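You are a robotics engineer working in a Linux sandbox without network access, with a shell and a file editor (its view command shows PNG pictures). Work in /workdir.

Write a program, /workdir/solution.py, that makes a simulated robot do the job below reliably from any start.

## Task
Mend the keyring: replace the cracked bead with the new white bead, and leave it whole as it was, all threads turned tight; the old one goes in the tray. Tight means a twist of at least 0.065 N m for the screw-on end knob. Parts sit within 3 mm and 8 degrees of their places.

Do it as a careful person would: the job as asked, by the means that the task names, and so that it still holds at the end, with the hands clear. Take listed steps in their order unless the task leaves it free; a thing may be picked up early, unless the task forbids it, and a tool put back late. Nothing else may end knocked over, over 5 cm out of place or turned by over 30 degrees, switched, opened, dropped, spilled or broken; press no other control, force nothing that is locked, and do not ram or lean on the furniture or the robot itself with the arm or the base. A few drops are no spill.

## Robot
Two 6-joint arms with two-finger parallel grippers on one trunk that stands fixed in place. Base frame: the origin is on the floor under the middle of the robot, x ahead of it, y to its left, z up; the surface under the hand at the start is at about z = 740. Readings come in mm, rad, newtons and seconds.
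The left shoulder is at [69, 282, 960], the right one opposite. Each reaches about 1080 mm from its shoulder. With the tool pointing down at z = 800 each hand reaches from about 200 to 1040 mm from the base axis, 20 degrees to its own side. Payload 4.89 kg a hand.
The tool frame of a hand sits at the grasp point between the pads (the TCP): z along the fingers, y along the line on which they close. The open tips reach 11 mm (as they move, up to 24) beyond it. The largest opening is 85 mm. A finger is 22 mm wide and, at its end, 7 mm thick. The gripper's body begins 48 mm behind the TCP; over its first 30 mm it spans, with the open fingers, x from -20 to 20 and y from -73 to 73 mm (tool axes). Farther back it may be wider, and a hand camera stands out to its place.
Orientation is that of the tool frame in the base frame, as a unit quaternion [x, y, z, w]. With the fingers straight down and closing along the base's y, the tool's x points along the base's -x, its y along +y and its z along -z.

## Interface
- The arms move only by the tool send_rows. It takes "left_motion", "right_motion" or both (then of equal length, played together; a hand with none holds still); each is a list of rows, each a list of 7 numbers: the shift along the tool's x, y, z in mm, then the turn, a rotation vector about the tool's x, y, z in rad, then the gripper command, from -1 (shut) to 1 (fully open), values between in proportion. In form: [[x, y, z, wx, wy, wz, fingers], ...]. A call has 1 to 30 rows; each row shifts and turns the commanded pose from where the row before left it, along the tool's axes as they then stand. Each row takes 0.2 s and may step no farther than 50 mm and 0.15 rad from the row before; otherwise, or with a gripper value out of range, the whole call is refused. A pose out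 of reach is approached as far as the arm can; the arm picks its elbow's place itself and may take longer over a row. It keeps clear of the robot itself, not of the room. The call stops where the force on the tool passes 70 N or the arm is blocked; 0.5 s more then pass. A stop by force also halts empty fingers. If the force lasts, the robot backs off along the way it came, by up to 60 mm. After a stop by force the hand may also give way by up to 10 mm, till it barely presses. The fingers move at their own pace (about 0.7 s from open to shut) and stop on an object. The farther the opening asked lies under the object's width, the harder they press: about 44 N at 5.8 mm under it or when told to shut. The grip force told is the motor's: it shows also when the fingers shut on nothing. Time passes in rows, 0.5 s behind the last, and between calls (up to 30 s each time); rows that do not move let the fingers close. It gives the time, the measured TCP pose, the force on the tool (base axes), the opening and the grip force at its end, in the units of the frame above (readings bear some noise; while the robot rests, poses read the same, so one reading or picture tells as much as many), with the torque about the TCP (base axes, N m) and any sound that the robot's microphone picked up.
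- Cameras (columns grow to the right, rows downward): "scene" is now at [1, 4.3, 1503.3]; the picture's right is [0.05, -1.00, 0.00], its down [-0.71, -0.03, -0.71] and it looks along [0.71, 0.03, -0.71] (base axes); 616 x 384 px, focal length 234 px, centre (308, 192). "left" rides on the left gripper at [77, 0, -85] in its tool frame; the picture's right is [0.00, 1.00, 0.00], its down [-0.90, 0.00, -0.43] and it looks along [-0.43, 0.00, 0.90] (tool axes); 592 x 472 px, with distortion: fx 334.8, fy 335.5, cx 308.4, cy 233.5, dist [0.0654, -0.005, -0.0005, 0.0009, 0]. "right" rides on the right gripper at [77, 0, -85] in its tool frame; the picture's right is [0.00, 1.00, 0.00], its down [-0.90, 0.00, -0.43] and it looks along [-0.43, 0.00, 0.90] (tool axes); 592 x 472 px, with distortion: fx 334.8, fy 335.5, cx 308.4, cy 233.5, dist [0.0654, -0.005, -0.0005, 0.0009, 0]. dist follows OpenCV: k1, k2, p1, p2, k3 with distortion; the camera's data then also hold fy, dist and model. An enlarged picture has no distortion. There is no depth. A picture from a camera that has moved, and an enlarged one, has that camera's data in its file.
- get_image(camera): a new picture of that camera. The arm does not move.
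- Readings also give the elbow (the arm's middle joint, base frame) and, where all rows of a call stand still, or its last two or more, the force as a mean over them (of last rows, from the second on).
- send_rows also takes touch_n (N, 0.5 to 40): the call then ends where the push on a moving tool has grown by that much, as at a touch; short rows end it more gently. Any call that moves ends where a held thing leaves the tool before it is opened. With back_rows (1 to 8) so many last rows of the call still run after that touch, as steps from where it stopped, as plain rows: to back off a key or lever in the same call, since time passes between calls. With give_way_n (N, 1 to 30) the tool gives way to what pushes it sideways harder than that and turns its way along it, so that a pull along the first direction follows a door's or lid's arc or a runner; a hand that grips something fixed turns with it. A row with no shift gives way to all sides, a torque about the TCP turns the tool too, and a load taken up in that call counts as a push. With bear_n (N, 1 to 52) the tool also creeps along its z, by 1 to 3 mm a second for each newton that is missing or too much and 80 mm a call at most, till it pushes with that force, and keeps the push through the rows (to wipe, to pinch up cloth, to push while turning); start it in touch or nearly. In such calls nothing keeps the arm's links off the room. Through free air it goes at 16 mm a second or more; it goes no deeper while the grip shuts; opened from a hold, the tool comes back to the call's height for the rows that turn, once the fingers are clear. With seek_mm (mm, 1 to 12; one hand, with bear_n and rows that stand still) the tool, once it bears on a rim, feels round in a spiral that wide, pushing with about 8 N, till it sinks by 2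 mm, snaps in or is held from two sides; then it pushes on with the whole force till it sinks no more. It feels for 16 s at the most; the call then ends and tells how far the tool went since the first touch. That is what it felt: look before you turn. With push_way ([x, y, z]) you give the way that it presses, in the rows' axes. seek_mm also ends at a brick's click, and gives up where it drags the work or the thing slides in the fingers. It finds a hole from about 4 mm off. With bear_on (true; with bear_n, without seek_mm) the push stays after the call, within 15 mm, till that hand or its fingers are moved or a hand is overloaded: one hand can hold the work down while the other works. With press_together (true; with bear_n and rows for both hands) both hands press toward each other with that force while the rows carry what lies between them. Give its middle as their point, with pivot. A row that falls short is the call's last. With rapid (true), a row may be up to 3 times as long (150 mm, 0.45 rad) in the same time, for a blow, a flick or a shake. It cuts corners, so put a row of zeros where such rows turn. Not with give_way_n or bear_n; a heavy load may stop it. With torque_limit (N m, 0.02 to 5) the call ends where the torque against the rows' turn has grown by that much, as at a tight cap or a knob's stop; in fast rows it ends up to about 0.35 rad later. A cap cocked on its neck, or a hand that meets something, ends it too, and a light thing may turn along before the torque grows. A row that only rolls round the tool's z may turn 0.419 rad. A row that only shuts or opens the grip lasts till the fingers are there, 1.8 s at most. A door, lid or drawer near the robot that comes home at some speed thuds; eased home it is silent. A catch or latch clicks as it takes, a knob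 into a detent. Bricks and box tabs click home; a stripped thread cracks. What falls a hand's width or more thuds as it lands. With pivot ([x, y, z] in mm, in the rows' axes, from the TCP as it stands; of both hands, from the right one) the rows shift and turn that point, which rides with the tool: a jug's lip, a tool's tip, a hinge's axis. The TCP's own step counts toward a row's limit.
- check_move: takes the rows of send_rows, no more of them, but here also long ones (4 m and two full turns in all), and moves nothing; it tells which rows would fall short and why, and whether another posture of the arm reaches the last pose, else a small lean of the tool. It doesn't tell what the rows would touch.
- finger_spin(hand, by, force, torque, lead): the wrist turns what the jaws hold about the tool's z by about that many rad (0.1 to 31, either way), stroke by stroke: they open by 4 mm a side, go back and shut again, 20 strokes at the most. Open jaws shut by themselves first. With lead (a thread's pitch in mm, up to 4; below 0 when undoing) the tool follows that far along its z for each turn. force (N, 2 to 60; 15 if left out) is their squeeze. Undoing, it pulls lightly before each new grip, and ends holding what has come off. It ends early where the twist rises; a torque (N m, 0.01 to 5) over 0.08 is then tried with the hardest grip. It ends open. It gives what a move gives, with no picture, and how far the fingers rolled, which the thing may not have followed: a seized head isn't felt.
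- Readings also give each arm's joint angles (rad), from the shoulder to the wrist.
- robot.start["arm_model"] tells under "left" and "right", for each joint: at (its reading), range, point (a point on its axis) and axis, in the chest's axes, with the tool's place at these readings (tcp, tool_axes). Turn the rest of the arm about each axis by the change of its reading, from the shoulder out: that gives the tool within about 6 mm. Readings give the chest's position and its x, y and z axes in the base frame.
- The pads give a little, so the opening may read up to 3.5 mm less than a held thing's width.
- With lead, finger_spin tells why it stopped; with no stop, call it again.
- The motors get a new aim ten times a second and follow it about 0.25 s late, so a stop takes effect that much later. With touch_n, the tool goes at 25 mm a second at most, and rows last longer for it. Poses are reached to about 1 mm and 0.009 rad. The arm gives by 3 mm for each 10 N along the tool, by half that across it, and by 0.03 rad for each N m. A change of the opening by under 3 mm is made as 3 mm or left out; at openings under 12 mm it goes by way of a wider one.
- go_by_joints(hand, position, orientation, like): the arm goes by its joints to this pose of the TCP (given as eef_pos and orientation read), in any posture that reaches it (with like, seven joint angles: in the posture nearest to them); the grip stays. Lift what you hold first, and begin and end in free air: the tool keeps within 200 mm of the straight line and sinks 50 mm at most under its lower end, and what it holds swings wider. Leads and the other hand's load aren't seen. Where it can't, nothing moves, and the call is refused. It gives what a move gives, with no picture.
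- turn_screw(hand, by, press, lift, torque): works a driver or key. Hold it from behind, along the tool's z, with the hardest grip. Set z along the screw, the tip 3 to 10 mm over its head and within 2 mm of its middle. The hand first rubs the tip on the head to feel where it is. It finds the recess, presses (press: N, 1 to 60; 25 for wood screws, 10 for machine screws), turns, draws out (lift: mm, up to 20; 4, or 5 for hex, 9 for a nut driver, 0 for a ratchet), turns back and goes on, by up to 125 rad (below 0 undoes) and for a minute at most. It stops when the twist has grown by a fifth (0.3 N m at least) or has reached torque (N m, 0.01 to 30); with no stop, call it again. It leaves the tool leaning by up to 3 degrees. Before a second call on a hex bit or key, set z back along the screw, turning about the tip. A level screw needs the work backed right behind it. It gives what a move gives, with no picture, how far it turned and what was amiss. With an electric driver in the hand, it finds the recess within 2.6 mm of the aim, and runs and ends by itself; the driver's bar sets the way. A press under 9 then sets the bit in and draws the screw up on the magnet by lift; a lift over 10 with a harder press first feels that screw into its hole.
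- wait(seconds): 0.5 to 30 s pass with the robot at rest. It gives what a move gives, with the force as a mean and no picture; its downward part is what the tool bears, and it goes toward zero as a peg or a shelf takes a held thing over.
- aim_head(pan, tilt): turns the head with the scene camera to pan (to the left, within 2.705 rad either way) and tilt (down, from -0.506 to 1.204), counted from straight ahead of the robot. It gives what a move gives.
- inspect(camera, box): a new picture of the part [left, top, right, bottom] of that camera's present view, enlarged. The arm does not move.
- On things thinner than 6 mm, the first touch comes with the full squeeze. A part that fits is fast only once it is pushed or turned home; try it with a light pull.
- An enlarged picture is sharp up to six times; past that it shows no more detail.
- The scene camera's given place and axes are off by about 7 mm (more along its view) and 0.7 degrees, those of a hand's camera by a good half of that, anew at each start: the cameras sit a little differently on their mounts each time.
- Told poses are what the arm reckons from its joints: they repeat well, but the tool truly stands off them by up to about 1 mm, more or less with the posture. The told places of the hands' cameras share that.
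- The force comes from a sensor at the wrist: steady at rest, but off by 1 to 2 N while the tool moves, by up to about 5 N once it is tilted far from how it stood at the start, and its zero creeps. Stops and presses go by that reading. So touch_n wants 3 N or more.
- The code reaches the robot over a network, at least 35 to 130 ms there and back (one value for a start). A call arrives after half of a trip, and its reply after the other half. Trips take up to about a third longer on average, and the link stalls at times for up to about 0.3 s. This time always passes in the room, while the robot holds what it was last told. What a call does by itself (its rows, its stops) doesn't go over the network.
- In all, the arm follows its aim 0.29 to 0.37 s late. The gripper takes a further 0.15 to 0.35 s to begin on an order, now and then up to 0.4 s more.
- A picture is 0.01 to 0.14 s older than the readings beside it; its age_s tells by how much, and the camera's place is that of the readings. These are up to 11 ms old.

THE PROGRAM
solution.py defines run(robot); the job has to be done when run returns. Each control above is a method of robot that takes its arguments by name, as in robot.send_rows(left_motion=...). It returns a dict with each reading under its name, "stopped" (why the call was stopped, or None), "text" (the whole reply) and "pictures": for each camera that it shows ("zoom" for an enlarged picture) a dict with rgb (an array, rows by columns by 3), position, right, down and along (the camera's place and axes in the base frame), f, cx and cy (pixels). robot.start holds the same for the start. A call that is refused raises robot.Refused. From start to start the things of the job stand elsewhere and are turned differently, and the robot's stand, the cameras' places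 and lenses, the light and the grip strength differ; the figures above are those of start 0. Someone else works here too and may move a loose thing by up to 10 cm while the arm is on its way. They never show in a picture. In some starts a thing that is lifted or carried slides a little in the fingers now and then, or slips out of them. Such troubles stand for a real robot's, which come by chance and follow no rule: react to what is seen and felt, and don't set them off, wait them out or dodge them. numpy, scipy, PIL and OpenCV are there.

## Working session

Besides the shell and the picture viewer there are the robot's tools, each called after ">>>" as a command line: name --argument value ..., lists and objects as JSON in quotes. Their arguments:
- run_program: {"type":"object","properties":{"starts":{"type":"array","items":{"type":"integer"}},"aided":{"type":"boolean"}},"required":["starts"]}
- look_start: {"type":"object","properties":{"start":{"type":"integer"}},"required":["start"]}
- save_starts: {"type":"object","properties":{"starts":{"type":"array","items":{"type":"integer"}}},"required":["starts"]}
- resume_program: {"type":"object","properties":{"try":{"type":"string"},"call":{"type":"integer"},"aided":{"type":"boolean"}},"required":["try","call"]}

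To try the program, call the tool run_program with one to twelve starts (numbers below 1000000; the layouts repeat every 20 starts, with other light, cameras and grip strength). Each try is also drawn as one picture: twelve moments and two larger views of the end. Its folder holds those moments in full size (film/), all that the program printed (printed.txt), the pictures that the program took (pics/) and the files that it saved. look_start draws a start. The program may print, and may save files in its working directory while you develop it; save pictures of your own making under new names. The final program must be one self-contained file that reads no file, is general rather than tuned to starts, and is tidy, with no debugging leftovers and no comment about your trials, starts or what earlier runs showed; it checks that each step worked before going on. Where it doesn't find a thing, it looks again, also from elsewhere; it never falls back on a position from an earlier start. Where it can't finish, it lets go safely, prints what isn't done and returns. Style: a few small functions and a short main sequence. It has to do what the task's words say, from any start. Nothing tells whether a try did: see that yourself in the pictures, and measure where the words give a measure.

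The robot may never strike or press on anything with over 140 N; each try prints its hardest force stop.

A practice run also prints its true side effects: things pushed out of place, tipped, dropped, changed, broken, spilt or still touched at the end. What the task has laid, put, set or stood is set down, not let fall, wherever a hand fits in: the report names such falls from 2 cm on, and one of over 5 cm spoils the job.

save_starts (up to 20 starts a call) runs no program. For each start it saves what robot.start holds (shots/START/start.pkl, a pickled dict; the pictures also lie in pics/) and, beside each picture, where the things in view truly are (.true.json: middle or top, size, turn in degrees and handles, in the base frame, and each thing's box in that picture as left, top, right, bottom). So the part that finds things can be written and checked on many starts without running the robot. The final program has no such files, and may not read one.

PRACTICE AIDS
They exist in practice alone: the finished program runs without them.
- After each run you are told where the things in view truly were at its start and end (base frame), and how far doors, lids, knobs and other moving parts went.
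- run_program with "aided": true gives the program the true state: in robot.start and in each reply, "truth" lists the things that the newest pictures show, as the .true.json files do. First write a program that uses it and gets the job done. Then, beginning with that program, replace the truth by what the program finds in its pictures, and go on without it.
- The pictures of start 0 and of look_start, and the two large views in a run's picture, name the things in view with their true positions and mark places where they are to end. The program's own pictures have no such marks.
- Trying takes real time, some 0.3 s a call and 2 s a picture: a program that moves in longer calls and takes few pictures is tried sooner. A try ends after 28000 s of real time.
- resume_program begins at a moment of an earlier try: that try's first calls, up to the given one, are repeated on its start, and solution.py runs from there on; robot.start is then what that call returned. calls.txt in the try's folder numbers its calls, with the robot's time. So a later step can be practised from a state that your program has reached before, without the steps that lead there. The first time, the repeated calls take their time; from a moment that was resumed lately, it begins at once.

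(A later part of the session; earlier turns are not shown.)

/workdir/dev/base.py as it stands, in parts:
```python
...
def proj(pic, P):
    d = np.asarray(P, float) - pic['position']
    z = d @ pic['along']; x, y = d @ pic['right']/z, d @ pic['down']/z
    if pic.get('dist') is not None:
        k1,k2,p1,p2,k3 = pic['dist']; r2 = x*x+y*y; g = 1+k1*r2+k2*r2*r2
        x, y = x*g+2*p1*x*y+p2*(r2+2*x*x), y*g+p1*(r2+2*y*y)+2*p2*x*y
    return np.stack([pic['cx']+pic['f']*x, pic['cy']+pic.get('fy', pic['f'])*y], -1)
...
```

>>> run_program --starts '[0,1,2,3,4,5,6,7,8,9,10,11]' --aided true

```text
start 0: the program ran to its end; ended at 381 s after 267 calls; force stops 0; side effects: none; picture: runs/009_start0/film.png
truly, at the start (base frame, mm): keyring bar middle [752.0, 2.0, 805.0], turned 0.0 degrees; large blue bicone middle [752.0, 2.0, 792.0], turned 0.0 degrees; gold rondelle middle [752.0, 2.0, 805.0], turned 0.0 degrees; white bead middle [647.0, -73.0, 756.0], turned -19.0 degrees; gold rondelle middle [752.0, 2.0, 830.0], turned 0.0 degrees; large blue bicone middle [752.0, 2.0, 843.0], turned 0.0 degrees; screw-on end knob middle [752.0, 2.0, 858.0], turned 0.0 degrees; cracked bead middle [752.0, 2.0, 817.0], turned 0.0 degrees; tray top [902.0, -3.0, 752.0], turned 0.0 degrees; keyring leaflet middle [698.0, 271.0, 873.0], turned 1.0 degrees; green bead middle [602.0, -58.0, 756.0], turned 0.0 degrees; mending board middle [752.0, -38.0, 747.0], turned 0.0 degrees; slotted keyring holder middle [752.0, 2.0, 764.0], turned 0.0 degrees; yellow bead middle [577.0, -3.0, 756.0], turned 0.0 degrees; tray middle [902.0, -3.0, 758.0], turned 0.0 degrees
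truly, at the end (base frame, mm): keyring bar middle [751.0, 2.0, 805.0], turned 0.0 degrees; large blue bicone middle [751.0, 2.0, 792.0], turned 0.0 degrees; gold rondelle middle [751.0, 2.0, 805.0], turned 0.0 degrees; white bead middle [751.0, 2.0, 817.0], turned -24.0 degrees; gold rondelle middle [751.0, 2.0, 830.0], turned 1.0 degrees; large blue bicone middle [751.0, 2.0, 843.0], turned 1.0 degrees; screw-on end knob middle [751.0, 2.0, 858.0], turned 106.0 degrees; cracked bead middle [907.0, -1.0, 760.0], turned 30.0 degrees; tray top [902.0, -3.0, 752.0], turned 0.0 degrees; slotted keyring holder middle [752.0, 2.0, 764.0], turned 1.0 degrees; mending board middle [752.0, -38.0, 747.0], turned 0.0 degrees; tray middle [902.0, -3.0, 758.0], turned 0.0 degrees; green bead middle [602.0, -58.0, 756.0], turned 0.0 degrees; keyring leaflet middle [698.0, 271.0, 873.0], turned 1.0 degrees
6.0) ['stopped in row 14 (right hand): the torque grew by the amount asked; the commanded pose is now the measured on']

start 1: the program ran to its end; ended at 413 s after 266 calls; force stops 0; side effects: none; picture: runs/009_start1/film.png
truly, at the start (base frame, mm): keyring bar middle [802.0, 52.0, 805.0], turned 0.0 degrees; large blue bicone middle [802.0, 52.0, 792.0], turned 0.0 degrees; gold rondelle middle [802.0, 52.0, 805.0], turned 0.0 degrees; white bead middle [710.0, 4.0, 756.0], turned 135.0 degrees; gold rondelle middle [802.0, 52.0, 830.0], turned 0.0 degrees; large blue bicone middle [802.0, 52.0, 843.0], turned 0.0 degrees; screw-on end knob middle [802.0, 52.0, 858.0], turned 0.0 degrees; cracked bead middle [802.0, 52.0, 817.0], turned 0.0 degrees; tray top [952.0, 47.0, 752.0], turned 0.0 degrees; keyring leaflet middle [827.0, 298.0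, 873.0], turned 4.0 degrees; yellow bead middle [627.0, 47.0, 756.0], turned 0.0 degrees; slotted keyring holder middle [802.0, 52.0, 764.0], turned 0.0 degrees; green bead middle [652.0, -8.0, 756.0], turned 0.0 degrees; mending board middle [802.0, 12.0, 747.0], turned 0.0 degrees
truly, at the end (base frame, mm): keyring bar middle [801.0, 52.0, 805.0], turned -1.0 degrees; large blue bicone middle [801.0, 52.0, 792.0], turned -1.0 degrees; gold rondelle middle [801.0, 52.0, 805.0], turned -1.0 degrees; white bead middle [801.0, 52.0, 817.0], turned 132.0 degrees; gold rondelle middle [802.0, 52.0, 830.0], turned 0.0 degrees; large blue bicone middle [802.0, 52.0, 843.0], turned -1.0 degrees; screw-on end knob middle [801.0, 52.0, 858.0], turned 82.0 degrees; cracked bead middle [954.0, 51.0, 760.0], turned 25.0 degrees; tray top [952.0, 47.0, 752.0], turned 0.0 degrees; slotted keyring holder middle [802.0, 52.0, 764.0], turned 0.0 degrees; mending board middle [802.0, 12.0, 747.0], turned 0.0 degrees; tray middle [952.0, 47.0, 758.0], turned 0.0 degrees; green bead middle [652.0, -8.0, 756.0], turned 0.0 degrees; yellow bead middle [627.0, 47.0, 756.0], turned 0.0 degrees; keyring leaflet middle [827.0, 298.0, 873.0], turned 4.0 degrees
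2.0) ['stopped in row 24 (right hand): the torque grew by the amount asked; the commanded pose is now the measured on']

start 2: the program ran to its end; ended at 378 s after 255 calls; force stops 0; side effects: none; picture: runs/009_start2/film.png
truly, at the start (base frame, mm): keyring bar middle [752.0, 2.0, 805.0], turned 0.0 degrees; large blue bicone middle [752.0, 2.0, 792.0], turned 0.0 degrees; gold rondelle middle [752.0, 2.0, 805.0], turned 0.0 degrees; white bead middle [561.0, -51.0, 756.0], turned -37.0 degrees; gold rondelle middle [752.0, 2.0, 830.0], turned 0.0 degrees; large blue bicone middle [752.0, 2.0, 843.0], turned 0.0 degrees; screw-on end knob middle [752.0, 2.0, 858.0], turned 0.0 degrees; cracked bead middle [752.0, 2.0, 817.0], turned 0.0 degrees; tray top [902.0, -3.0, 752.0], turned 0.0 degrees; green bead middle [602.0, -58.0, 756.0], turned 0.0 degrees; keyring leaflet middle [796.0, 269.0, 873.0], turned 7.0 degrees; yellow bead middle [577.0, -3.0, 756.0], turned 0.0 degrees; mending board middle [752.0, -38.0, 747.0], turned 0.0 degrees; slotted keyring holder middle [752.0, 2.0, 764.0], turned 0.0 degrees
truly, at the end (base frame, mm): keyring bar middle [752.0, 2.0, 805.0], turned 0.0 degrees; large blue bicone middle [752.0, 2.0, 792.0], turned 2.0 degrees; gold rondelle middle [752.0, 2.0, 805.0], turned 2.0 degrees; white bead middle [753.0, 2.0, 817.0], turned -37.0 degrees; gold rondelle middle [752.0, 2.0, 830.0], turned 3.0 degrees; large blue bicone middle [752.0, 2.0, 843.0], turned 2.0 degrees; screw-on end knob middle [752.0, 2.0, 858.0], turned 93.0 degrees; cracked bead middle [904.0, 0.0, 760.0], turned 26.0 degrees; tray top [902.0, -3.0, 752.0], turned 0.0 degrees; slotted keyring holder middle [752.0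, 2.0, 764.0], turned 0.0 degrees; mending board middle [752.0, -38.0, 747.0], turned 0.0 degrees; tray middle [902.0, -3.0, 758.0], turned 0.0 degrees; green bead middle [602.0, -58.0, 756.0], turned 0.0 degrees; yellow bead middle [577.0, -3.0, 756.0], turned 0.0 degrees; keyring leaflet middle [796.0, 269.0, 873.0], turned 7.0 degrees
3.0) ['stopped in row 16 (right hand): the torque grew by the amount asked; the commanded pose is now the measured on']

start 3: the program ran to its end; ended at 374 s after 272 calls; force stops 0; side effects: none; picture: runs/009_start3/film.png
truly, at the start (base frame, mm): keyring bar middle [752.0, 2.0, 805.0], turned 0.0 degrees; large blue bicone middle [752.0, 2.0, 792.0], turned 0.0 degrees; gold rondelle middle [752.0, 2.0, 805.0], turned 0.0 degrees; white bead middle [627.0, -3.0, 756.0], turned 0.0 degrees; gold rondelle middle [752.0, 2.0, 830.0], turned 0.0 degrees; large blue bicone middle [752.0, 2.0, 843.0], turned 0.0 degrees; screw-on end knob middle [752.0, 2.0, 858.0], turned 0.0 degrees; cracked bead middle [752.0, 2.0, 817.0], turned 0.0 degrees; tray top [902.0, -3.0, 752.0], turned 0.0 degrees; keyring leaflet middle [694.0, 265.0, 873.0], turned 13.0 degrees; yellow bead middle [577.0, -3.0, 756.0], turned 0.0 degrees; slotted keyring holder middle [752.0, 2.0, 764.0], turned 0.0 degrees; green bead middle [602.0, -58.0, 756.0], turned 0.0 degrees; mending board middle [752.0, -38.0, 747.0], turned 0.0 degrees
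truly, at the end (base frame, mm): keyring bar middle [751.0, 2.0, 805.0], turned 0.0 degrees; large blue bicone middle [751.0, 2.0, 792.0], turned 0.0 degrees; gold rondelle middle [751.0, 2.0, 805.0], turned 0.0 degrees; white bead middle [751.0, 3.0, 817.0], turned -2.0 degrees; gold rondelle middle [751.0, 3.0, 830.0], turned 2.0 degrees; large blue bicone middle [678.0, -72.0, 756.0], turned 30.0 degrees; screw-on end knob middle [751.0, 2.0, 859.0], turned -114.0 degrees; cracked bead middle [904.0, -1.0, 760.0], turned 27.0 degrees; tray top [902.0, -3.0, 752.0], turned 0.0 degrees; slotted keyring holder middle [752.0, 2.0, 764.0], turned 1.0 degrees; mending board middle [752.0, -38.0, 747.0], turned 0.0 degrees; tray middle [902.0, -3.0, 758.0], turned 0.0 degrees; green bead middle [602.0, -58.0, 756.0], turned 0.0 degrees; yellow bead middle [577.0, -3.0, 756.0], turned 0.0 degrees; keyring leaflet middle [694.0, 265.0, 873.0], turned 13.0 degrees
 859.0], 1, 0.0) []
tight knob 371.8 [751.7   3.5 876.9] [-0.1 -1.9  0.8] 13.6 34.6 ([752.0, 4.0, 859.0], 1, -115.0) []

start 4: the program ran to its end; ended at 376 s after 257 calls; force stops 0; side effects: none; picture: runs/009_start4/film.png
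truly, at the start (base frame, mm): keyring bar middle [802.0, 52.0, 805.0], turned 0.0 degrees; large blue bicone middle [802.0, 52.0, 792.0], turned 0.0 degrees; gold rondelle middle [802.0, 52.0, 805.0], turned 0.0 degrees; white bead middle [703.0, -52.0, 756.0], turned -115.0 degrees; gold rondelle middle [802.0, 52.0, 830.0], turned 0.0 degrees; large blue bicone middle [802.0, 52.0, 843.0], turned 0.0 degrees; screw-on end knob middle [802.0, 52.0, 858.0], turned 0.0 degrees; cracked bead middle [802.0, 52.0, 817.0], turned 0.0 degrees; tray top [952.0, 47.0, 752.0], turned 0.0 degrees; keyring leaflet middle [750.0, 287.0, 873.0], turned -3.0 degrees; green bead middle [652.0, -8.0, 756.0], turned 0.0 degrees; yellow bead middle [627.0, 47.0, 756.0], turned 0.0 degrees; mending board middle [802.0, 12.0, 747.0], turned 0.0 degrees; slotted keyring holder middle [802.0, 52.0, 764.0], turned 0.0 degrees
truly, at the end (base frame, mm): keyring bar middle [802.0, 52.0, 805.0], turned 0.0 degrees; large blue bicone middle [802.0, 52.0, 792.0], turned 0.0 degrees; gold rondelle middle [802.0, 52.0, 805.0], turned 0.0 degrees; white bead middle [801.0, 52.0, 817.0], turned -114.0 degrees; gold rondelle middle [802.0, 52.0, 830.0], turned 2.0 degrees; large blue bicone middle [802.0, 52.0, 843.0], turned 1.0 degrees; screw-on end knob middle [802.0, 52.0, 858.0], turned 114.0 degrees; cracked bead middle [956.0, 51.0, 760.0], turned 24.0 degrees; slotted keyring holder middle [802.0, 52.0, 764.0], turned 0.0 degrees; mending board middle [802.0, 12.0, 747.0], turned 0.0 degrees; tray middle [952.0, 47.0, 758.0], turned 0.0 degrees; green bead middle [652.0, -8.0, 756.0], turned 0.0 degrees; yellow bead middle [627.0, 47.0, 756.0], turned 0.0 degrees; keyring leaflet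 middle [750.0, 287.0, 873.0], turned -3.0 degrees
4.0) ['stopped in row 13 (right hand): the torque grew by the amount asked; the commanded pose is now the measured on']

start 5: the program ran to its end; ended at 116 s after 62 calls; force stops 0; side effects: bc end is still touched; picture: runs/009_start5/film.png
truly, at the start (base frame, mm): white bead middle [598.0, 3.0, 756.0], turned -59.0 degrees; tray top [952.0, 47.0, 752.0], turned 0.0 degrees; green bead middle [652.0, -8.0, 756.0], turned 0.0 degrees; keyring leaflet middle [729.0, 315.0, 873.0], turned -3.0 degrees; yellow bead middle [627.0, 47.0, 756.0], turned 0.0 degrees; mending board middle [802.0, 12.0, 747.0], turned 0.0 degrees; slotted keyring holder middle [802.0, 52.0, 764.0], turned 0.0 degrees
truly, at the end (base frame, mm): keyring bar middle [802.0, 52.0, 805.0], turned 2.0 degrees; large blue bicone middle [802.0, 52.0, 792.0], turned 2.0 degrees; gold rondelle middle [802.0, 52.0, 805.0], turned 2.0 degrees; white bead middle [598.0, 3.0, 756.0], turned -59.0 degrees; gold rondelle middle [802.0, 52.0, 830.0], turned 2.0 degrees; large blue bicone middle [802.0, 52.0, 843.0], turned 2.0 degrees; screw-on end knob middle [802.0, 52.0, 874.0], turned 8.0 degrees; cracked bead middle [802.0, 52.0, 817.0], turned 2.0 degrees; slotted keyring holder middle [802.0, 52.0, 764.0], turned 0.0 degrees; mending board middle [802.0, 12.0, 747.0], turned 0.0 degrees; tray middle [952.0, 47.0, 758.0], turned 0.0 degrees; green bead middle [652.0, -8.0, 756.0], turned 0.0 degrees; yellow bead middle [627.0, 47.0, 756.0], turned 0.0 degrees; keyring leaflet middle [729.0, 315.0, 873.0], turned -3.0 degrees
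0]['centre'][2] > 807: print('NOT OFF'); return
       ~~~~~~~~~~~~~~~~~~~~~~~~~^^^
IndexError: list index out of range

start 6: the program ran to its end; ended at 385 s after 273 calls; force stops 0; side effects: none; picture: runs/009_start6/film.png
truly, at the start (base frame, mm): keyring bar middle [852.0, 52.0, 805.0], turned 0.0 degrees; large blue bicone middle [852.0, 52.0, 792.0], turned 0.0 degrees; gold rondelle middle [852.0, 52.0, 805.0], turned 0.0 degrees; white bead middle [743.0, -26.0, 756.0], turned -47.0 degrees; gold rondelle middle [852.0, 52.0, 830.0], turned 0.0 degrees; large blue bicone middle [852.0, 52.0, 843.0], turned 0.0 degrees; screw-on end knob middle [852.0, 52.0, 858.0], turned 0.0 degrees; cracked bead middle [852.0, 52.0, 817.0], turned 0.0 degrees; tray top [1002.0, 47.0, 752.0], turned 0.0 degrees; yellow bead middle [677.0, 47.0, 756.0], turned 0.0 degrees; green bead middle [702.0, -8.0, 756.0], turned 0.0 degrees
truly, at the end (base frame, mm): keyring bar middle [852.0, 52.0, 805.0], turned -1.0 degrees; large blue bicone middle [852.0, 52.0, 792.0], turned -1.0 degrees; gold rondelle middle [852.0, 52.0, 805.0], turned -1.0 degrees; white bead middle [851.0, 52.0, 817.0], turned -51.0 degrees; gold rondelle middle [851.0, 52.0, 830.0], turned 0.0 degrees; large blue bicone middle [851.0, 52.0, 843.0], turned -1.0 degrees; screw-on end knob middle [852.0, 52.0, 858.0], turned 137.0 degrees; cracked bead middle [1005.0, 51.0, 760.0], turned 36.0 degrees; tray top [1002.0, 47.0, 752.0], turned 0.0 degrees; slotted keyring holder middle [853.0, 52.0, 764.0], turned 1.0 degrees; mending board middle [852.0, 12.0, 747.0], turned 0.0 degrees; tray middle [1002.0, 47.0, 758.0], turned 0.0 degrees; green bead middle [702.0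, -8.0, 756.0], turned 0.0 degrees; yellow bead middle [677.0, 47.0, 756.0], turned 0.0 degrees; keyring leaflet middle [892.0, 288.0, 873.0], turned 5.0 degrees
8.0], 0, -109.0) []
tight knob 381.9 [851.7  51.9 876.2] [-0.5  1.7 -0.9] 13.7 29.9 ([852.0, 52.0, 858.0], 0, 136.0) []

start 7: the program ran to its end; ended at 396 s after 279 calls; force stops 0; side effects: none; picture: runs/009_start7/film.png
truly, at the start (base frame, mm): keyring bar middle [752.0, 2.0, 805.0], turned 0.0 degrees; white bead middle [594.0, -92.0, 756.0], turned -7.0 degrees; tray top [902.0, -3.0, 752.0], turned 0.0 degrees; keyring leaflet middle [660.0, 235.0, 873.0], turned 1.0 degrees; yellow bead middle [577.0, -3.0, 756.0], turned 0.0 degrees; green bead middle [602.0, -58.0, 756.0], turned 0.0 degrees; slotted keyring holder middle [752.0, 2.0, 764.0], turned 0.0 degrees; mending board middle [752.0, -38.0, 747.0], turned 0.0 degrees
truly, at the end (base frame, mm): keyring bar middle [752.0, 2.0, 805.0], turned -2.0 degrees; large blue bicone middle [752.0, 3.0, 792.0], turned -3.0 degrees; gold rondelle middle [752.0, 3.0, 805.0], turned -3.0 degrees; white bead middle [752.0, 3.0, 817.0], turned -13.0 degrees; gold rondelle middle [775.0, -127.0, 752.0], turned 26.0 degrees; large blue bicone middle [752.0, 2.0, 835.0], turned -1.0 degrees; screw-on end knob middle [752.0, 2.0, 858.0], turned -157.0 degrees; cracked bead middle [905.0, 0.0, 760.0], turned 26.0 degrees; tray top [902.0, -3.0, 752.0], turned 0.0 degrees; slotted keyring holder middle [752.0, 2.0, 764.0], turned 0.0 degrees; mending board middle [752.0, -38.0, 747.0], turned 0.0 degrees; tray middle [902.0, -3.0, 758.0], turned 0.0 degrees; green bead middle [602.0, -57.0, 756.0], turned 4.0 degrees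; yellow bead middle [577.0, -3.0, 756.0], turned 0.0 degrees; keyring leaflet middle [660.0, 235.0, 873.0], turned 1.0 degrees
8.0) ['stopped in row 5 (right hand): the torque grew by the amount asked; the commanded pose is now the measured one']

start 8: the program ran to its end; ended at 388 s after 248 calls; force stops 0; side effects: none; picture: runs/009_start8/film.png
truly, at the start (base frame, mm): keyring bar middle [752.0, 2.0, 805.0], turned 0.0 degrees; large blue bicone middle [752.0, 2.0, 792.0], turned 0.0 degrees; white bead middle [661.0, -93.0, 756.0], turned -138.0 degrees; tray top [902.0, -3.0, 752.0], turned 0.0 degrees; green bead middle [602.0, -58.0, 756.0], turned 0.0 degrees; yellow bead middle [577.0, -3.0, 756.0], turned 0.0 degrees; keyring leaflet middle [825.0, 234.0, 873.0], turned -2.0 degrees; slotted keyring holder middle [752.0, 2.0, 764.0], turned 0.0 degrees; mending board middle [752.0, -38.0, 747.0], turned 0.0 degrees
truly, at the end (base frame, mm): keyring bar middle [753.0, 2.0, 805.0], turned -1.0 degrees; large blue bicone middle [753.0, 2.0, 792.0], turned -1.0 degrees; gold rondelle middle [753.0, 2.0, 805.0], turned -1.0 degrees; white bead middle [753.0, 2.0, 817.0], turned -142.0 degrees; gold rondelle middle [752.0, 2.0, 830.0], turned -1.0 degrees; large blue bicone middle [752.0, 2.0, 843.0], turned -1.0 degrees; screw-on end knob middle [753.0, 2.0, 858.0], turned 115.0 degrees; cracked bead middle [905.0, 1.0, 760.0], turned 25.0 degrees; tray top [902.0, -3.0, 752.0], turned 0.0 degrees; slotted keyring holder middle [752.0, 2.0, 764.0], turned 0.0 degrees; mending board middle [752.0, -38.0, 747.0], turned 0.0 degrees; tray middle [902.0, -3.0, 758.0], turned 0.0 degrees; green bead middle [602.0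, -58.0, 756.0], turned 0.0 degrees; yellow bead middle [577.0, -3.0, 756.0], turned 0.0 degrees; keyring leaflet middle [825.0, 234.0, 873.0], turned -2.0 degrees
5.0) ['stopped in row 14 (right hand): the torque grew by the amount asked; the commanded pose is now the measured on']

start 9: the program ran to its end; ended at 392 s after 271 calls; force stops 0; side effects: none; picture: runs/009_start9/film.png
truly, at the start (base frame, mm): keyring bar middle [752.0, 2.0, 805.0], turned 0.0 degrees; white bead middle [559.0, -71.0, 756.0], turned 79.0 degrees; tray top [902.0, -3.0, 752.0], turned 0.0 degrees; keyring leaflet middle [663.0, 249.0, 873.0], turned 6.0 degrees; green bead middle [602.0, -58.0, 756.0], turned 0.0 degrees; yellow bead middle [577.0, -3.0, 756.0], turned 0.0 degrees; slotted keyring holder middle [752.0, 2.0, 764.0], turned 0.0 degrees; mending board middle [752.0, -38.0, 747.0], turned 0.0 degrees
truly, at the end (base frame, mm): keyring bar middle [751.0, 2.0, 805.0], turned -1.0 degrees; large blue bicone middle [751.0, 2.0, 792.0], turned -1.0 degrees; gold rondelle middle [751.0, 2.0, 805.0], turned -2.0 degrees; white bead middle [751.0, 3.0, 817.0], turned 75.0 degrees; gold rondelle middle [751.0, 3.0, 830.0], turned 0.0 degrees; large blue bicone middle [751.0, 3.0, 843.0], turned -1.0 degrees; screw-on end knob middle [751.0, 2.0, 858.0], turned 95.0 degrees; cracked bead middle [904.0, 1.0, 760.0], turned 27.0 degrees; tray top [902.0, -3.0, 752.0], turned 0.0 degrees; slotted keyring holder middle [752.0, 2.0, 764.0], turned 0.0 degrees; mending board middle [752.0, -38.0, 747.0], turned 0.0 degrees; tray middle [902.0, -3.0, 758.0], turned 0.0 degrees; green bead middle [602.0, -58.0, 756.0], turned 0.0 degrees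; keyring leaflet middle [663.0, 249.0, 873.0], turned 6.0 degrees
5.0) ['stopped in row 21 (right hand): the torque grew by the amount asked; the commanded pose is now the measured on']

start 10: the program ran to its end; ended at 355 s after 245 calls; force stops 0; side effects: none; picture: runs/009_start10/film.png
truly, at the start (base frame, mm): keyring bar middle [802.0, 52.0, 805.0], turned 0.0 degrees; large blue bicone middle [802.0, 52.0, 792.0], turned 0.0 degrees; gold rondelle middle [802.0, 52.0, 805.0], turned 0.0 degrees; white bead middle [697.0, 10.0, 756.0], turned -175.0 degrees; gold rondelle middle [802.0, 52.0, 830.0], turned 0.0 degrees; cracked bead middle [802.0, 52.0, 817.0], turned 0.0 degrees; tray top [952.0, 47.0, 752.0], turned 0.0 degrees; keyring leaflet middle [727.0, 312.0, 873.0], turned -5.0 degrees; green bead middle [652.0, -8.0, 756.0], turned 0.0 degrees; yellow bead middle [627.0, 47.0, 756.0], turned 0.0 degrees
truly, at the end (base frame, mm): keyring bar middle [802.0, 52.0, 805.0], turned -2.0 degrees; large blue bicone middle [802.0, 52.0, 792.0], turned -2.0 degrees; gold rondelle middle [802.0, 52.0, 805.0], turned -2.0 degrees; white bead middle [801.0, 52.0, 817.0], turned -167.0 degrees; gold rondelle middle [802.0, 52.0, 830.0], turned 0.0 degrees; large blue bicone middle [801.0, 52.0, 843.0], turned -1.0 degrees; screw-on end knob middle [802.0, 52.0, 860.0], turned 66.0 degrees; cracked bead middle [956.0, 50.0, 760.0], turned 26.0 degrees; tray top [952.0, 47.0, 752.0], turned 0.0 degrees; slotted keyring holder middle [802.0, 52.0, 764.0], turned 0.0 degrees; mending board middle [802.0, 12.0, 747.0], turned 0.0 degrees; tray middle [952.0, 47.0, 758.0], turned 0.0 degrees; green bead middle [652.0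, -8.0, 756.0], turned 0.0 degrees; yellow bead middle [627.0, 47.0, 756.0], turned 0.0 degrees; keyring leaflet middle [727.0, 312.0, 873.0], turned -5.0 degrees
60.0], 0, -180.0) []
tight knob 352.2 [802.   51.8 876.6] [ 0.1 -0.2  0. ] 14.0 29.6 ([801.0, 51.0, 860.0], 0, 66.0) []

start 11: the program ran to its end; ended at 466 s after 298 calls; force stops 0; side effects: none; picture: runs/009_start11/film.png
truly, at the start (base frame, mm): keyring bar middle [752.0, 2.0, 805.0], turned 0.0 degrees; large blue bicone middle [752.0, 2.0, 792.0], turned 0.0 degrees; gold rondelle middle [752.0, 2.0, 805.0], turned 0.0 degrees; white bead middle [650.0, -92.0, 756.0], turned -119.0 degrees; gold rondelle middle [752.0, 2.0, 830.0], turned 0.0 degrees; large blue bicone middle [752.0, 2.0, 843.0], turned 0.0 degrees; screw-on end knob middle [752.0, 2.0, 858.0], turned 0.0 degrees; cracked bead middle [752.0, 2.0, 817.0], turned 0.0 degrees; tray top [902.0, -3.0, 752.0], turned 0.0 degrees; keyring leaflet middle [635.0, 239.0, 873.0], turned 1.0 degrees; green bead middle [602.0, -58.0, 756.0], turned 0.0 degrees; yellow bead middle [577.0, -3.0, 756.0], turned 0.0 degrees
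truly, at the end (base frame, mm): keyring bar middle [751.0, 2.0, 805.0], turned 0.0 degrees; large blue bicone middle [752.0, 2.0, 792.0], turned 1.0 degrees; gold rondelle middle [752.0, 2.0, 805.0], turned 1.0 degrees; white bead middle [751.0, 2.0, 817.0], turned -114.0 degrees; gold rondelle middle [751.0, 3.0, 830.0], turned -9.0 degrees; large blue bicone middle [751.0, 2.0, 843.0], turned -9.0 degrees; screw-on end knob middle [662.0, -16.0, 755.0], turned -173.0 degrees; cracked bead middle [904.0, 1.0, 760.0], turned 26.0 degrees; tray top [902.0, -3.0, 752.0], turned 0.0 degrees; slotted keyring holder middle [752.0, 2.0, 764.0], turned 0.0 degrees; mending board middle [752.0, -38.0, 747.0], turned 0.0 degrees; tray middle [902.0, -3.0, 758.0], turned 0.0 degrees; green bead middle [602.0, -58.0, 756.0], turned 0.0 degrees; yellow bead middle [577.0, -3.0, 756.0], turned 0.0 degrees; keyring leaflet middle [635.0, 239.0, 873.0], turned 1.0 degrees
.0], 0, -173.0) []
tight knob 463.0 [752.1   3.4 875.7] [ 0.1 -0.4  2.3] 2.3 30.5 ([662.0, -16.0, 755.0], 0, -173.0) []
```

```bash
cd /workdir; f(){ grep -v "settle\|^STOP" runs/009_start$1/out.txt | grep "$2" | cut -c1-150 | sed 's/\.0\b//g'; }; f 3 bicone | tail -7; echo; f 7 rondelle | tail -7; echo; f 11 knob | sed -n '17,23p'; echo; f 10 knob | tail -11; echo; f 3 knob | tail -4;  python3 - <<'EOF'
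import re,numpy as np
# in-hand offsets
for s in range(12):
    out=[];ref=None
    for l in open(f'runs/009_start{s}/out.txt'):
        m=re.match(r'(gripped|lifted|over|carried|up|aim) (\w+) \S+ \[(.*?)\] \[.*?\] (\S+) \S+ \(\[(.*?)\], (\d+)',l)
        if not m or (m[1]=='over' and m[2]=='cracked'): continue
        d=np.array([float(x) for x in m[5].split(',')])-np.array(m[3].split(),float)
        if m[1]=='gripped': ref=d
        elif np.abs(d-ref).max()>1.3 or int(m[6])>2: out.append((m[1],m[2],(d-ref).round().tolist(),m[6]))
    print(s,out)
EOF
```

```text
seen bicone ([665, -27, 757], 0, 2)
gripped bicone 259.7 [669.7   1.5 771.6] [-2.2  0.7 12.7] 13.3 0.3 ([678, -72, 756], 90, 30) []
up bicone 261.2 [6.702e+02 6.000e-01 8.943e+02] [-1.1 -0.1  0. ] 12.7 0.1 ([678, -72, 756], 90, 30) []
aim bicone 265.1 [751.5   2.6 896.9] [-1.3 -0.6  0.4] 12.7 0 ([678, -72, 756], 90, 30) []
enter bicone 271.3 [751.9   2.2 879.4] [-0.8 -0.1  0.8] 12.7 0.1 ([678, -72, 756], 90, 30) []
lowered bicone 275.4 [752.2   2.3 858.6] [-0.8 -0.2  1. ] 12.7 0.1 ([678, -72, 756], 90, 30) []
seated bicone 275.4 [752.2   2.3 858.6] [-0.8 -0.2  1. ] 12.7 0.1 ([678, -72, 756], 90, 30) []

seen rondelle None
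gripped rondelle 242.5 [ 722.7 -110.7  772.4] [ 0.  -0.1  0.4] 10.1 0.1 ([775, -127, 752], 0, 26) []
up rondelle 244.1 [ 723.  -111.4  894.5] [ 0.4  0.2 -0.5] 10.1 0 None []
aim rondelle 246.2 [752.2   1.8 894.8] [ 0.  -0.2 -0.1] 10.1 0.2 None []
enter rondelle 252.6 [752.1   1.7 877.9] [-0.1  0.1  0.2] 10.1 0.1 None []
lowered rondelle 257.1 [752.1   2.  849.6] [ 0.1 -0.1  1.8] 10.1 0.9 None []
seated rondelle 257.1 [752.1   2.  849.6] [ 0.1 -0.1  1.8] 10.1 0.9 None []

parked knob 129.2 [706.7 -46.5 804.9] [ 0.5  0.2 -0.4] 29.6 0.1 ([707, -46, 755], 0, -173) []
seen knob ([691, -35, 755], 1, -179)
seen knob ([662, -16, 755], 0, -173)
gripped knob 295.6 [691.3 -34.6 773. ] [-0.4  0.4  0.5] 9.8 0.1 ([662, -16, 755], 0, -173) []
up knob 297.3 [691.2 -35.3 896.8] [ 0.1 -0.4 -0.4] 9.8 0 ([662, -16, 755], 0, -173) []
aim knob 301.2 [752.5   2.5 896.1] [-0.2 -0.2 -0.4] 9.8 0 ([662, -16, 755], 0, -173) []
enter knob 307.7 [752.2   2.5 878.9] [ 0.   0.1 -0.3] 9.8 0.1 ([662, -16, 755], 0, -173) []

gripped knob 289.8 [757.    3.6 772.8] [ 0.2 -0.1  0.2] 14 19.1 ([757, 4, 755], 0, -174) []
up knob 291.5 [757.3   4.3 895.5] [ 0.6 -0.6 -0.5] 14 19.2 ([757, 4, 878], 0, -174) []
aim knob 292.6 [802.3  51.9 895.2] [-0.2 -0.8 -0.3] 14 19.6 ([803, 52, 877], 0, -174) []
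enter knob 296.5 [802.3  52.1 878.7] [0.2 0.1 0.4] 14 18.7 ([803, 52, 861], 0, -174) []
seated knob 296.5 [802.3  52.1 878.7] [0.2 0.1 0.4] 14 18.7 ([803, 52, 861], 0, -174) []
stroke knob 307.8 [802.5  51.8 878.4] [-0.6 -0.6 -0.3] 14 29.5 ([803, 52, 861], 0, -135) []
stroke knob 319.5 [802.2  51.8 877.8] [0.2 0.1 0.6] 14 30.3 ([802, 52, 860], 0, -96) []
stroke knob 331.5 [802.8  51.9 877.4] [ 0.  -0.3 -0.1] 14 30.4 ([802, 52, 860], 0, -56) []
stroke knob 341.4 [802.4  51.6 876.8] [0.2 0.1 0. ] 13.6 29.7 ([802, 52, 860], 0, 180) ['stopped in row 7 (right hand): the torque grew by the
last knob 346.4 [802.2  51.8 876.8] [ 0.  -0.4 -0.1] 14 29.6 ([803, 52, 860], 0, -180) []
tight knob 352.2 [802.   51.8 876.6] [ 0.1 -0.2  0. ] 14 29.6 ([801, 51, 860], 0, 66) []

stroke knob 353.6 [751.3   1.8 876.7] [-0.9 -0.9  0.7] 13.6 34.6 ([752, 2, 859], 0, 25) []
stroke knob 361.9 [751.8   2.3 877.1] [-0.3 -0.1  0.7] 13.6 34.5 ([752, 2, 859], 0, 1) ['stopped in row 3 (right hand): the torque grew by the
last knob 366.1 [751.4   3.3 877. ] [-0.7 -0.5  0.7] 13.6 34.9 ([751, 3, 859], 1, 0) []
tight knob 371.8 [751.7   3.5 876.9] [-0.1 -1.9  0.8] 13.6 34.6 ([752, 4, 859], 1, -115) []
0 []
1 [('up', 'rondelle', [0.0, 0.0, -0.0], '8'), ('aim', 'rondelle', [-0.0, 1.0, -0.0], '8')]
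2 []
3 [('up', 'bicone', [-0.0, 1.0, -123.0], '90'), ('aim', 'bicone', [-82.0, -1.0, -125.0], '90')]
4 [('up', 'rondelle', [-1.0, -1.0, 1.0], '10'), ('aim', 'rondelle', [-0.0, 0.0, 0.0], '10')]
5 []
6 []
7 []
8 [('up', 'bicone', [0.0, -0.0, 0.0], '3'), ('aim', 'bicone', [1.0, -0.0, 0.0], '3')]
9 []
10 [('up', 'bicone', [-0.0, 1.0, 0.0], '3'), ('aim', 'bicone', [-0.0, 1.0, 0.0], '3')]
11 [('up', 'knob', [0.0, 1.0, -124.0], '0'), ('aim', 'knob', [-61.0, -37.0, -123.0], '0')]
```

```bash
cd /workdir; f(){ grep -v "settle\|^STOP" runs/009_start$1/out.txt | grep "$2" | cut -c1-110 | sed 's/\.0\b//g'; }; f 1 rondelle | tail -7 | head -6;  f 4 rondelle | tail -7 | head -6; f 6 knob | tail -4; cat > dev/sheet.py <<'EOF'
import sys,pickle,cv2,numpy as np
def sheet(ims, n, w=296, out='pics/m.png'):
    h=int(w*476/592)
    M=np.zeros((h*((len(ims)+n-1)//n),w*n,3),np.uint8)
    for k,(i,t) in enumerate(ims):
        i=cv2.resize(np.ascontiguousarray(i[...,::-1]),(w,h),interpolation=cv2.INTER_AREA); cv2.putText(i,t,(3,12),0,0.4,(0,255,255),1)
        M[k//n*h:k//n*h+h,k%n*w:k%n*w+w]=i
    cv2.imwrite(out,M)
def load(run): return pickle.load(open(f'/workdir/runs/{run}/log.pkl','rb'))
EOF
python3 - <<'EOF'
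import sys; sys.path.insert(0,'dev')
from sheet import *
ims=[]
tags=['scene','survey','cal','pulled:knob','board:white','aim:white','bar:white','board:rondelle','aim:rondelle','board:bicone','aim:bicone','board:knob']
for s in (1,7,8):
    L=load(f'009_start{s}')
    for t in tags:
        e=[e for e in L if e['tag']==t][0]; ims.append((e['pic']['rgb'],f'{s} {t}'))
sheet(ims,6,310)
EOF
```

```text
seen rondelle ([762, -58, 752], 0, 2)
gripped rondelle 239 [762.  -57.8 773.9] [-0.5  0.2  0.5] 14.5 23.4 ([762, -58, 754], 8, 3) []
up rondelle 240.8 [761.7 -58.  895.4] [-0.3  0.4  0. ] 14.5 23.2 ([762, -58, 875], 8, 3) []
aim rondelle 245.3 [802.1  52.4 895. ] [-0.7 -0.3  0.1] 14.5 23.8 ([802, 53, 875], 8, 3) []
enter rondelle 250.4 [801.8  52.5 879.1] [-0.2  0.1  0.8] 14.5 23.7 ([802, 53, 859], 8, 3) []
lowered rondelle 255.2 [802.1  52.9 850. ] [-0.4  0.3  3.1] 14.5 23.1 ([802, 53, 830], 6, 3) []
seen rondelle ([761, -57, 752], 0, 2)
gripped rondelle 228.4 [761.4 -56.2 773.2] [0.  0.1 0.1] 14.9 20.7 ([761, -56, 754], 10, 3) []
up rondelle 229.9 [760.  -57.3 894.5] [ 0.7 -0.1 -0.2] 14.9 20.2 ([759, -58, 876], 10, 3) []
aim rondelle 231.2 [801.9  51.8 895. ] [-0.4 -1.2 -0.5] 14.9 19.9 ([801, 52, 876], 10, 3) []
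enter rondelle 234.9 [801.8  51.9 878.5] [ 0.6 -1.2 -0.2] 14.9 20.1 ([801, 52, 860], 10, 3) []
lowered rondelle 239.4 [802.3  51.5 848.8] [ 0.5 -0.4  0.3] 14.5 19 ([802, 52, 831], 6, 4) []
stroke knob 357 [851.6  51.8 876.3] [-0.5  0.5 -1.4] 13.7 29.4 ([852, 52, 859], 0, 101) []
stroke knob 368.2 [851.5  51.8 876.4] [-0.9  2.2 -0.8] 14.1 29.9 ([852, 52, 858], 0, -109) ['stopped i
last knob 373.1 [851.5  51.7 876.3] [-1.   0.7 -1. ] 13.7 29.9 ([852, 52, 858], 0, -109) []
tight knob 381.9 [851.7  51.9 876.2] [-0.5  1.7 -0.9] 13.7 29.9 ([852, 52, 858], 0, 136) []
```

View /workdir/pics/m.png

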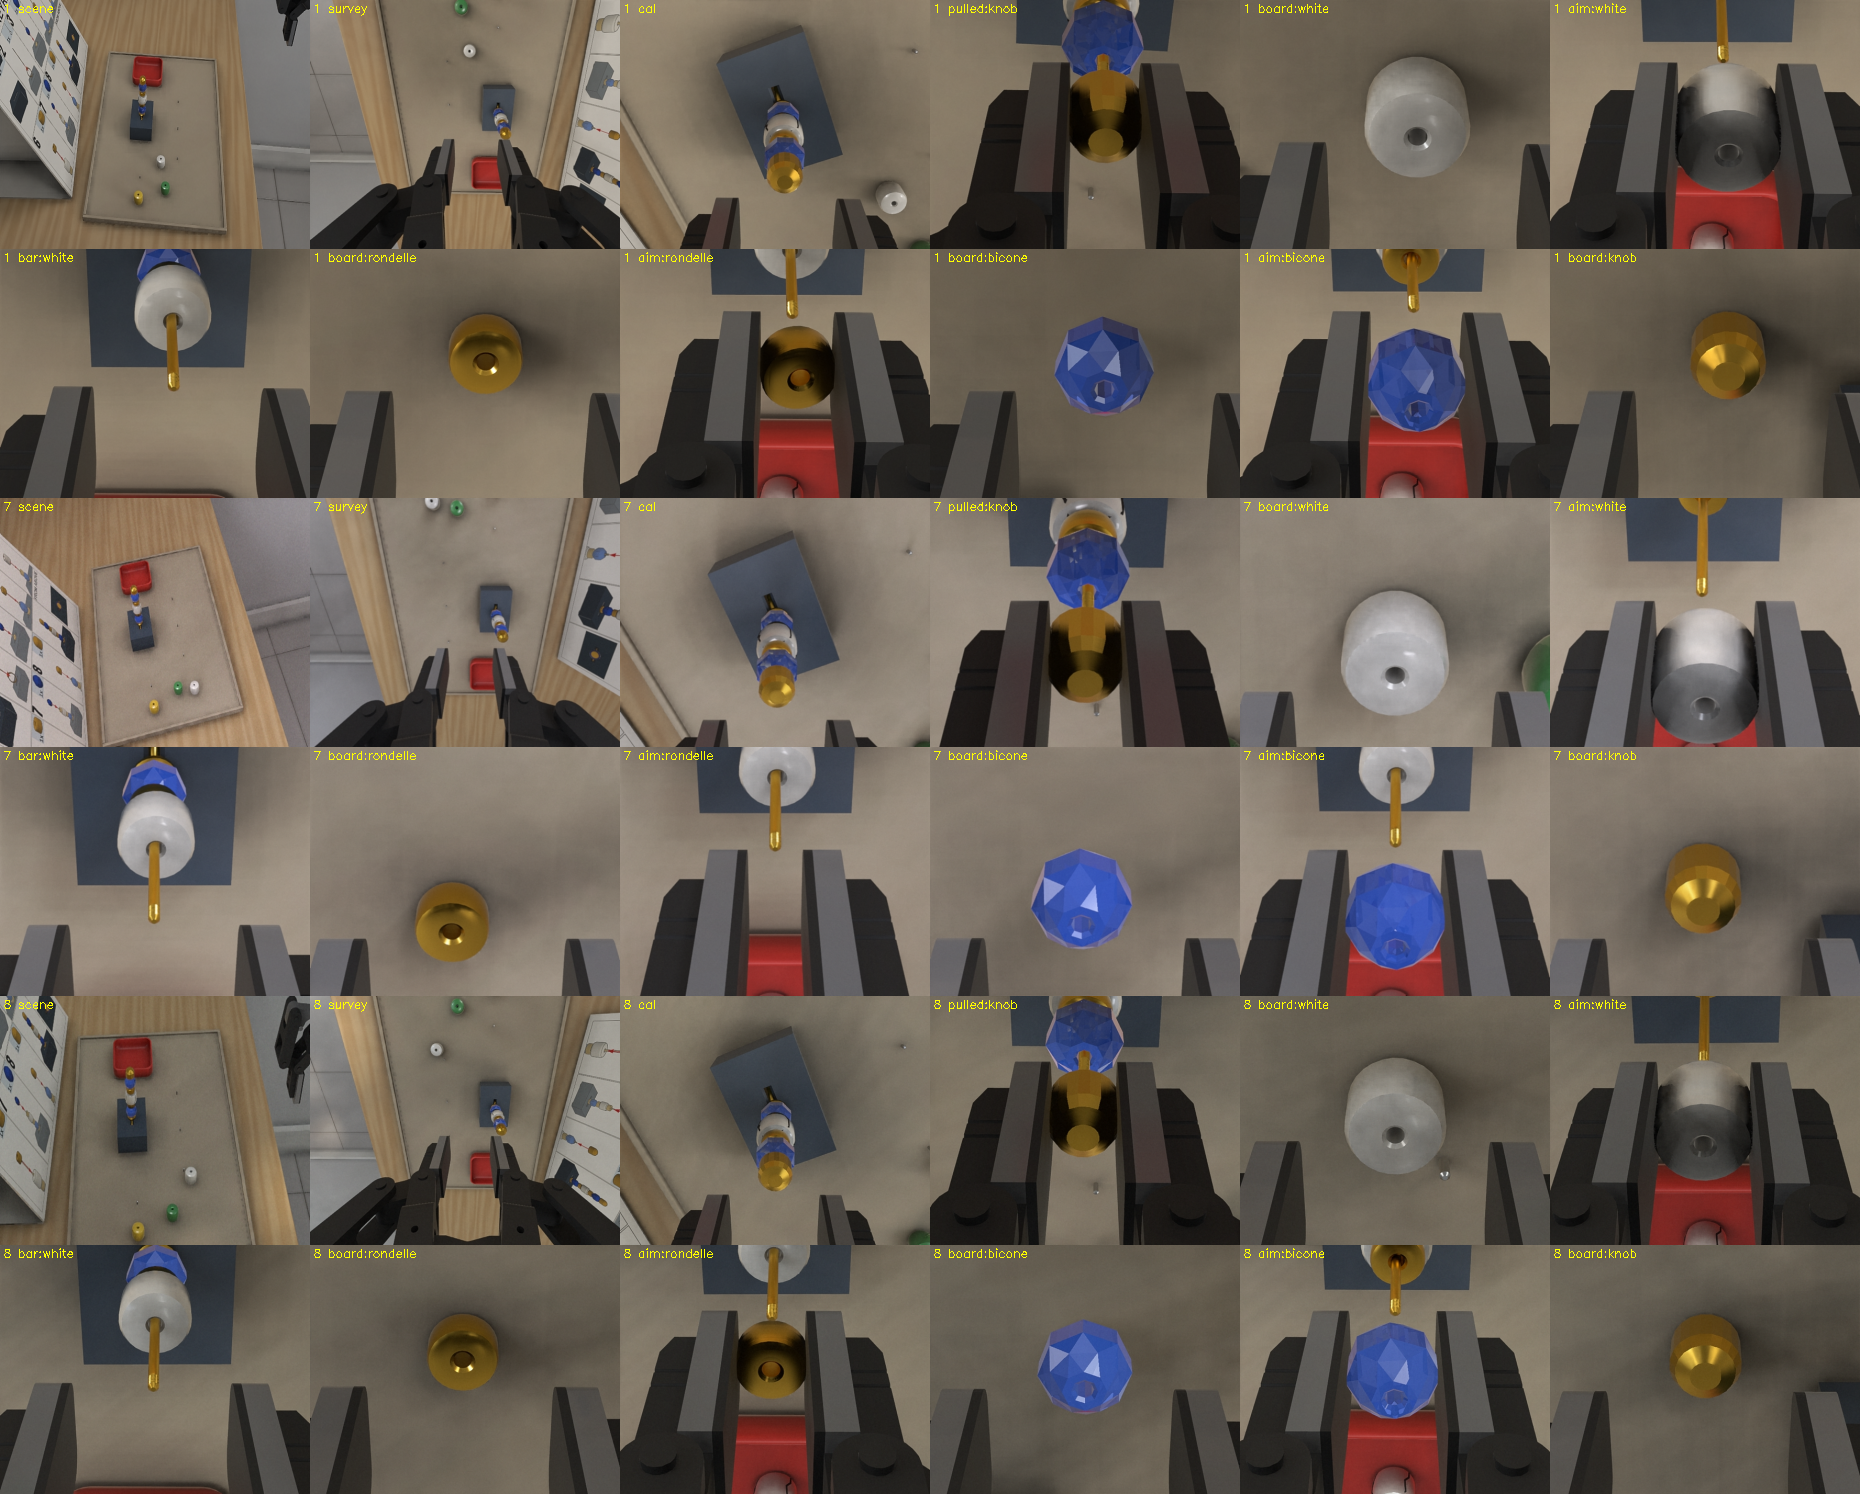

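```bash
cd /workdir
python3 - <<'EOF'
import sys; sys.path.insert(0,'dev')
from sheet import *
from base import proj
def chroma(rgb):
    l=np.log(cv2.GaussianBlur(rgb.astype(np.float32),(0,0),1.2)+8)
    return np.stack([l[...,2]-l[...,0], l[...,1]-(l[...,0]+l[...,2])/2, l.mean(2)],-1)
def at(pic,P,c):
    u,v=proj(pic,P).round().astype(int)
    if not(3<u<c.shape[1]-3 and 3<v<c.shape[0]-3): return np.full(3,np.nan)
    return np.median(c[v-2:v+3,u-2:u+3].reshape(-1,3),0)
np.set_printoptions(precision=2,suppress=True,linewidth=200)
ims=[]
for s in range(12):
    L=load(f'009_start{s}'); g=lambda t:[e for e in L if e['tag']==t]
    ref=np.median(chroma(g('cal')[0]['pic']['rgb']).reshape(-1,3),0)
    o=[]
    for t in ('board:white','board:rondelle','board:bicone'):
        if not g(t): continue
        c=chroma(g(t)[0]['pic']['rgb'])-ref
        o+=[np.median(c[:250].reshape(-1,3),0), np.median(c[215:265,270:320].reshape(-1,3),0)]
    print(s,ref,*o)
    if s in (1,3,8,10):
      for t in ('scene','survey','cal','board:white','aim:white','board:bicone'):
        c=chroma(g(t)[0]['pic']['rgb']); c=c-(ref if t!='scene' else np.median(c[150:250,300:380].reshape(-1,3),0))
        v=cv2.applyColorMap(np.clip(128+c[...,0]*250,0,255).astype(np.uint8),cv2.COLORMAP_TURBO); ims.append((v,f'{s} {t}'))
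sheet(ims,6,300)
EOF
```

```text
0 [-0.3   0.04  4.74] [ 0.01 -0.   -0.13] [ 0.15 -0.02  0.12] [-0.01 -0.   -0.17] [-1.06  0.35 -0.48] [ 0.    0.   -0.17] [ 0.94 -0.19 -0.38]
1 [-0.25  0.03  4.74] [ 0.    0.   -0.15] [ 0.18 -0.02  0.17] [-0.   -0.   -0.12] [-1.02  0.34 -0.32] [-0.    0.   -0.19] [ 1.14 -0.19 -0.29]
2 [-0.25  0.01  4.93] [ 0.02 -0.   -0.41] [ 0.14 -0.02 -0.01] [ 0.01 -0.   -0.3 ] [-1.08  0.36 -1.08] [ 0.    0.   -0.26] [ 0.92 -0.19 -0.27]
3 [-0.34  0.01  5.18] [ 0.   -0.01 -0.48] [ 0.17 -0.02 -0.17] [-0.05  0.   -0.35] [-1.03  0.35 -0.9 ] [-0.05  0.01 -0.17] [-0.09  0.01 -0.2 ]
4 [-0.33  0.02  4.8 ] [ 0.05 -0.   -0.38] [ 0.19 -0.02 -0.21] [ 0.03 -0.   -0.38] [-1.01  0.35 -0.65] [ 0.02  0.   -0.4 ] [ 1.26 -0.18 -0.53]
5 [-0.2   0.05  4.88]
6 [-0.26  0.03  5.  ] [-0.03  0.   -0.31] [ 0.15 -0.02  0.  ] [-0.03  0.   -0.34] [-1.12  0.36 -1.18] [-0.04  0.01 -0.3 ] [ 1.07 -0.19 -0.39]
7 [-0.17  0.01  4.9 ] [0.01 0.   0.01] [ 0.17 -0.02  0.36] [-0.    0.    0.01] [ 0.01 -0.01 -0.23] [-0.01  0.   -0.07] [ 1.16 -0.18 -0.17]
8 [-0.2   0.03  4.73] [-0.    0.   -0.13] [ 0.14 -0.02  0.13] [-0.   -0.   -0.16] [-1.06  0.35 -0.45] [-0.    0.   -0.13] [ 0.98 -0.16 -0.08]
9 [-0.13  0.05  4.75] [-0.    0.   -0.34] [ 0.08 -0.01 -0.12] [-0.02  0.   -0.35] [-0.04  0.01 -0.75] [-0.03  0.01 -0.32] [ 1.   -0.17 -0.47]
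10 [-0.32  0.04  4.73] [ 0.01  0.   -0.13] [ 0.17 -0.02  0.26] [ 0.01 -0.   -0.09] [-1.01  0.35 -0.27] [ 0.01  0.   -0.18] [ 1.15 -0.19 -0.24]
11 [-0.3   0.03  4.97] [-0.01 -0.   -0.17] [ 0.15 -0.02  0.01] [-0.02 -0.   -0.14] [-1.09  0.35 -0.97] [-0.01 -0.   -0.11] [ 1.24 -0.17 -0.03]
```

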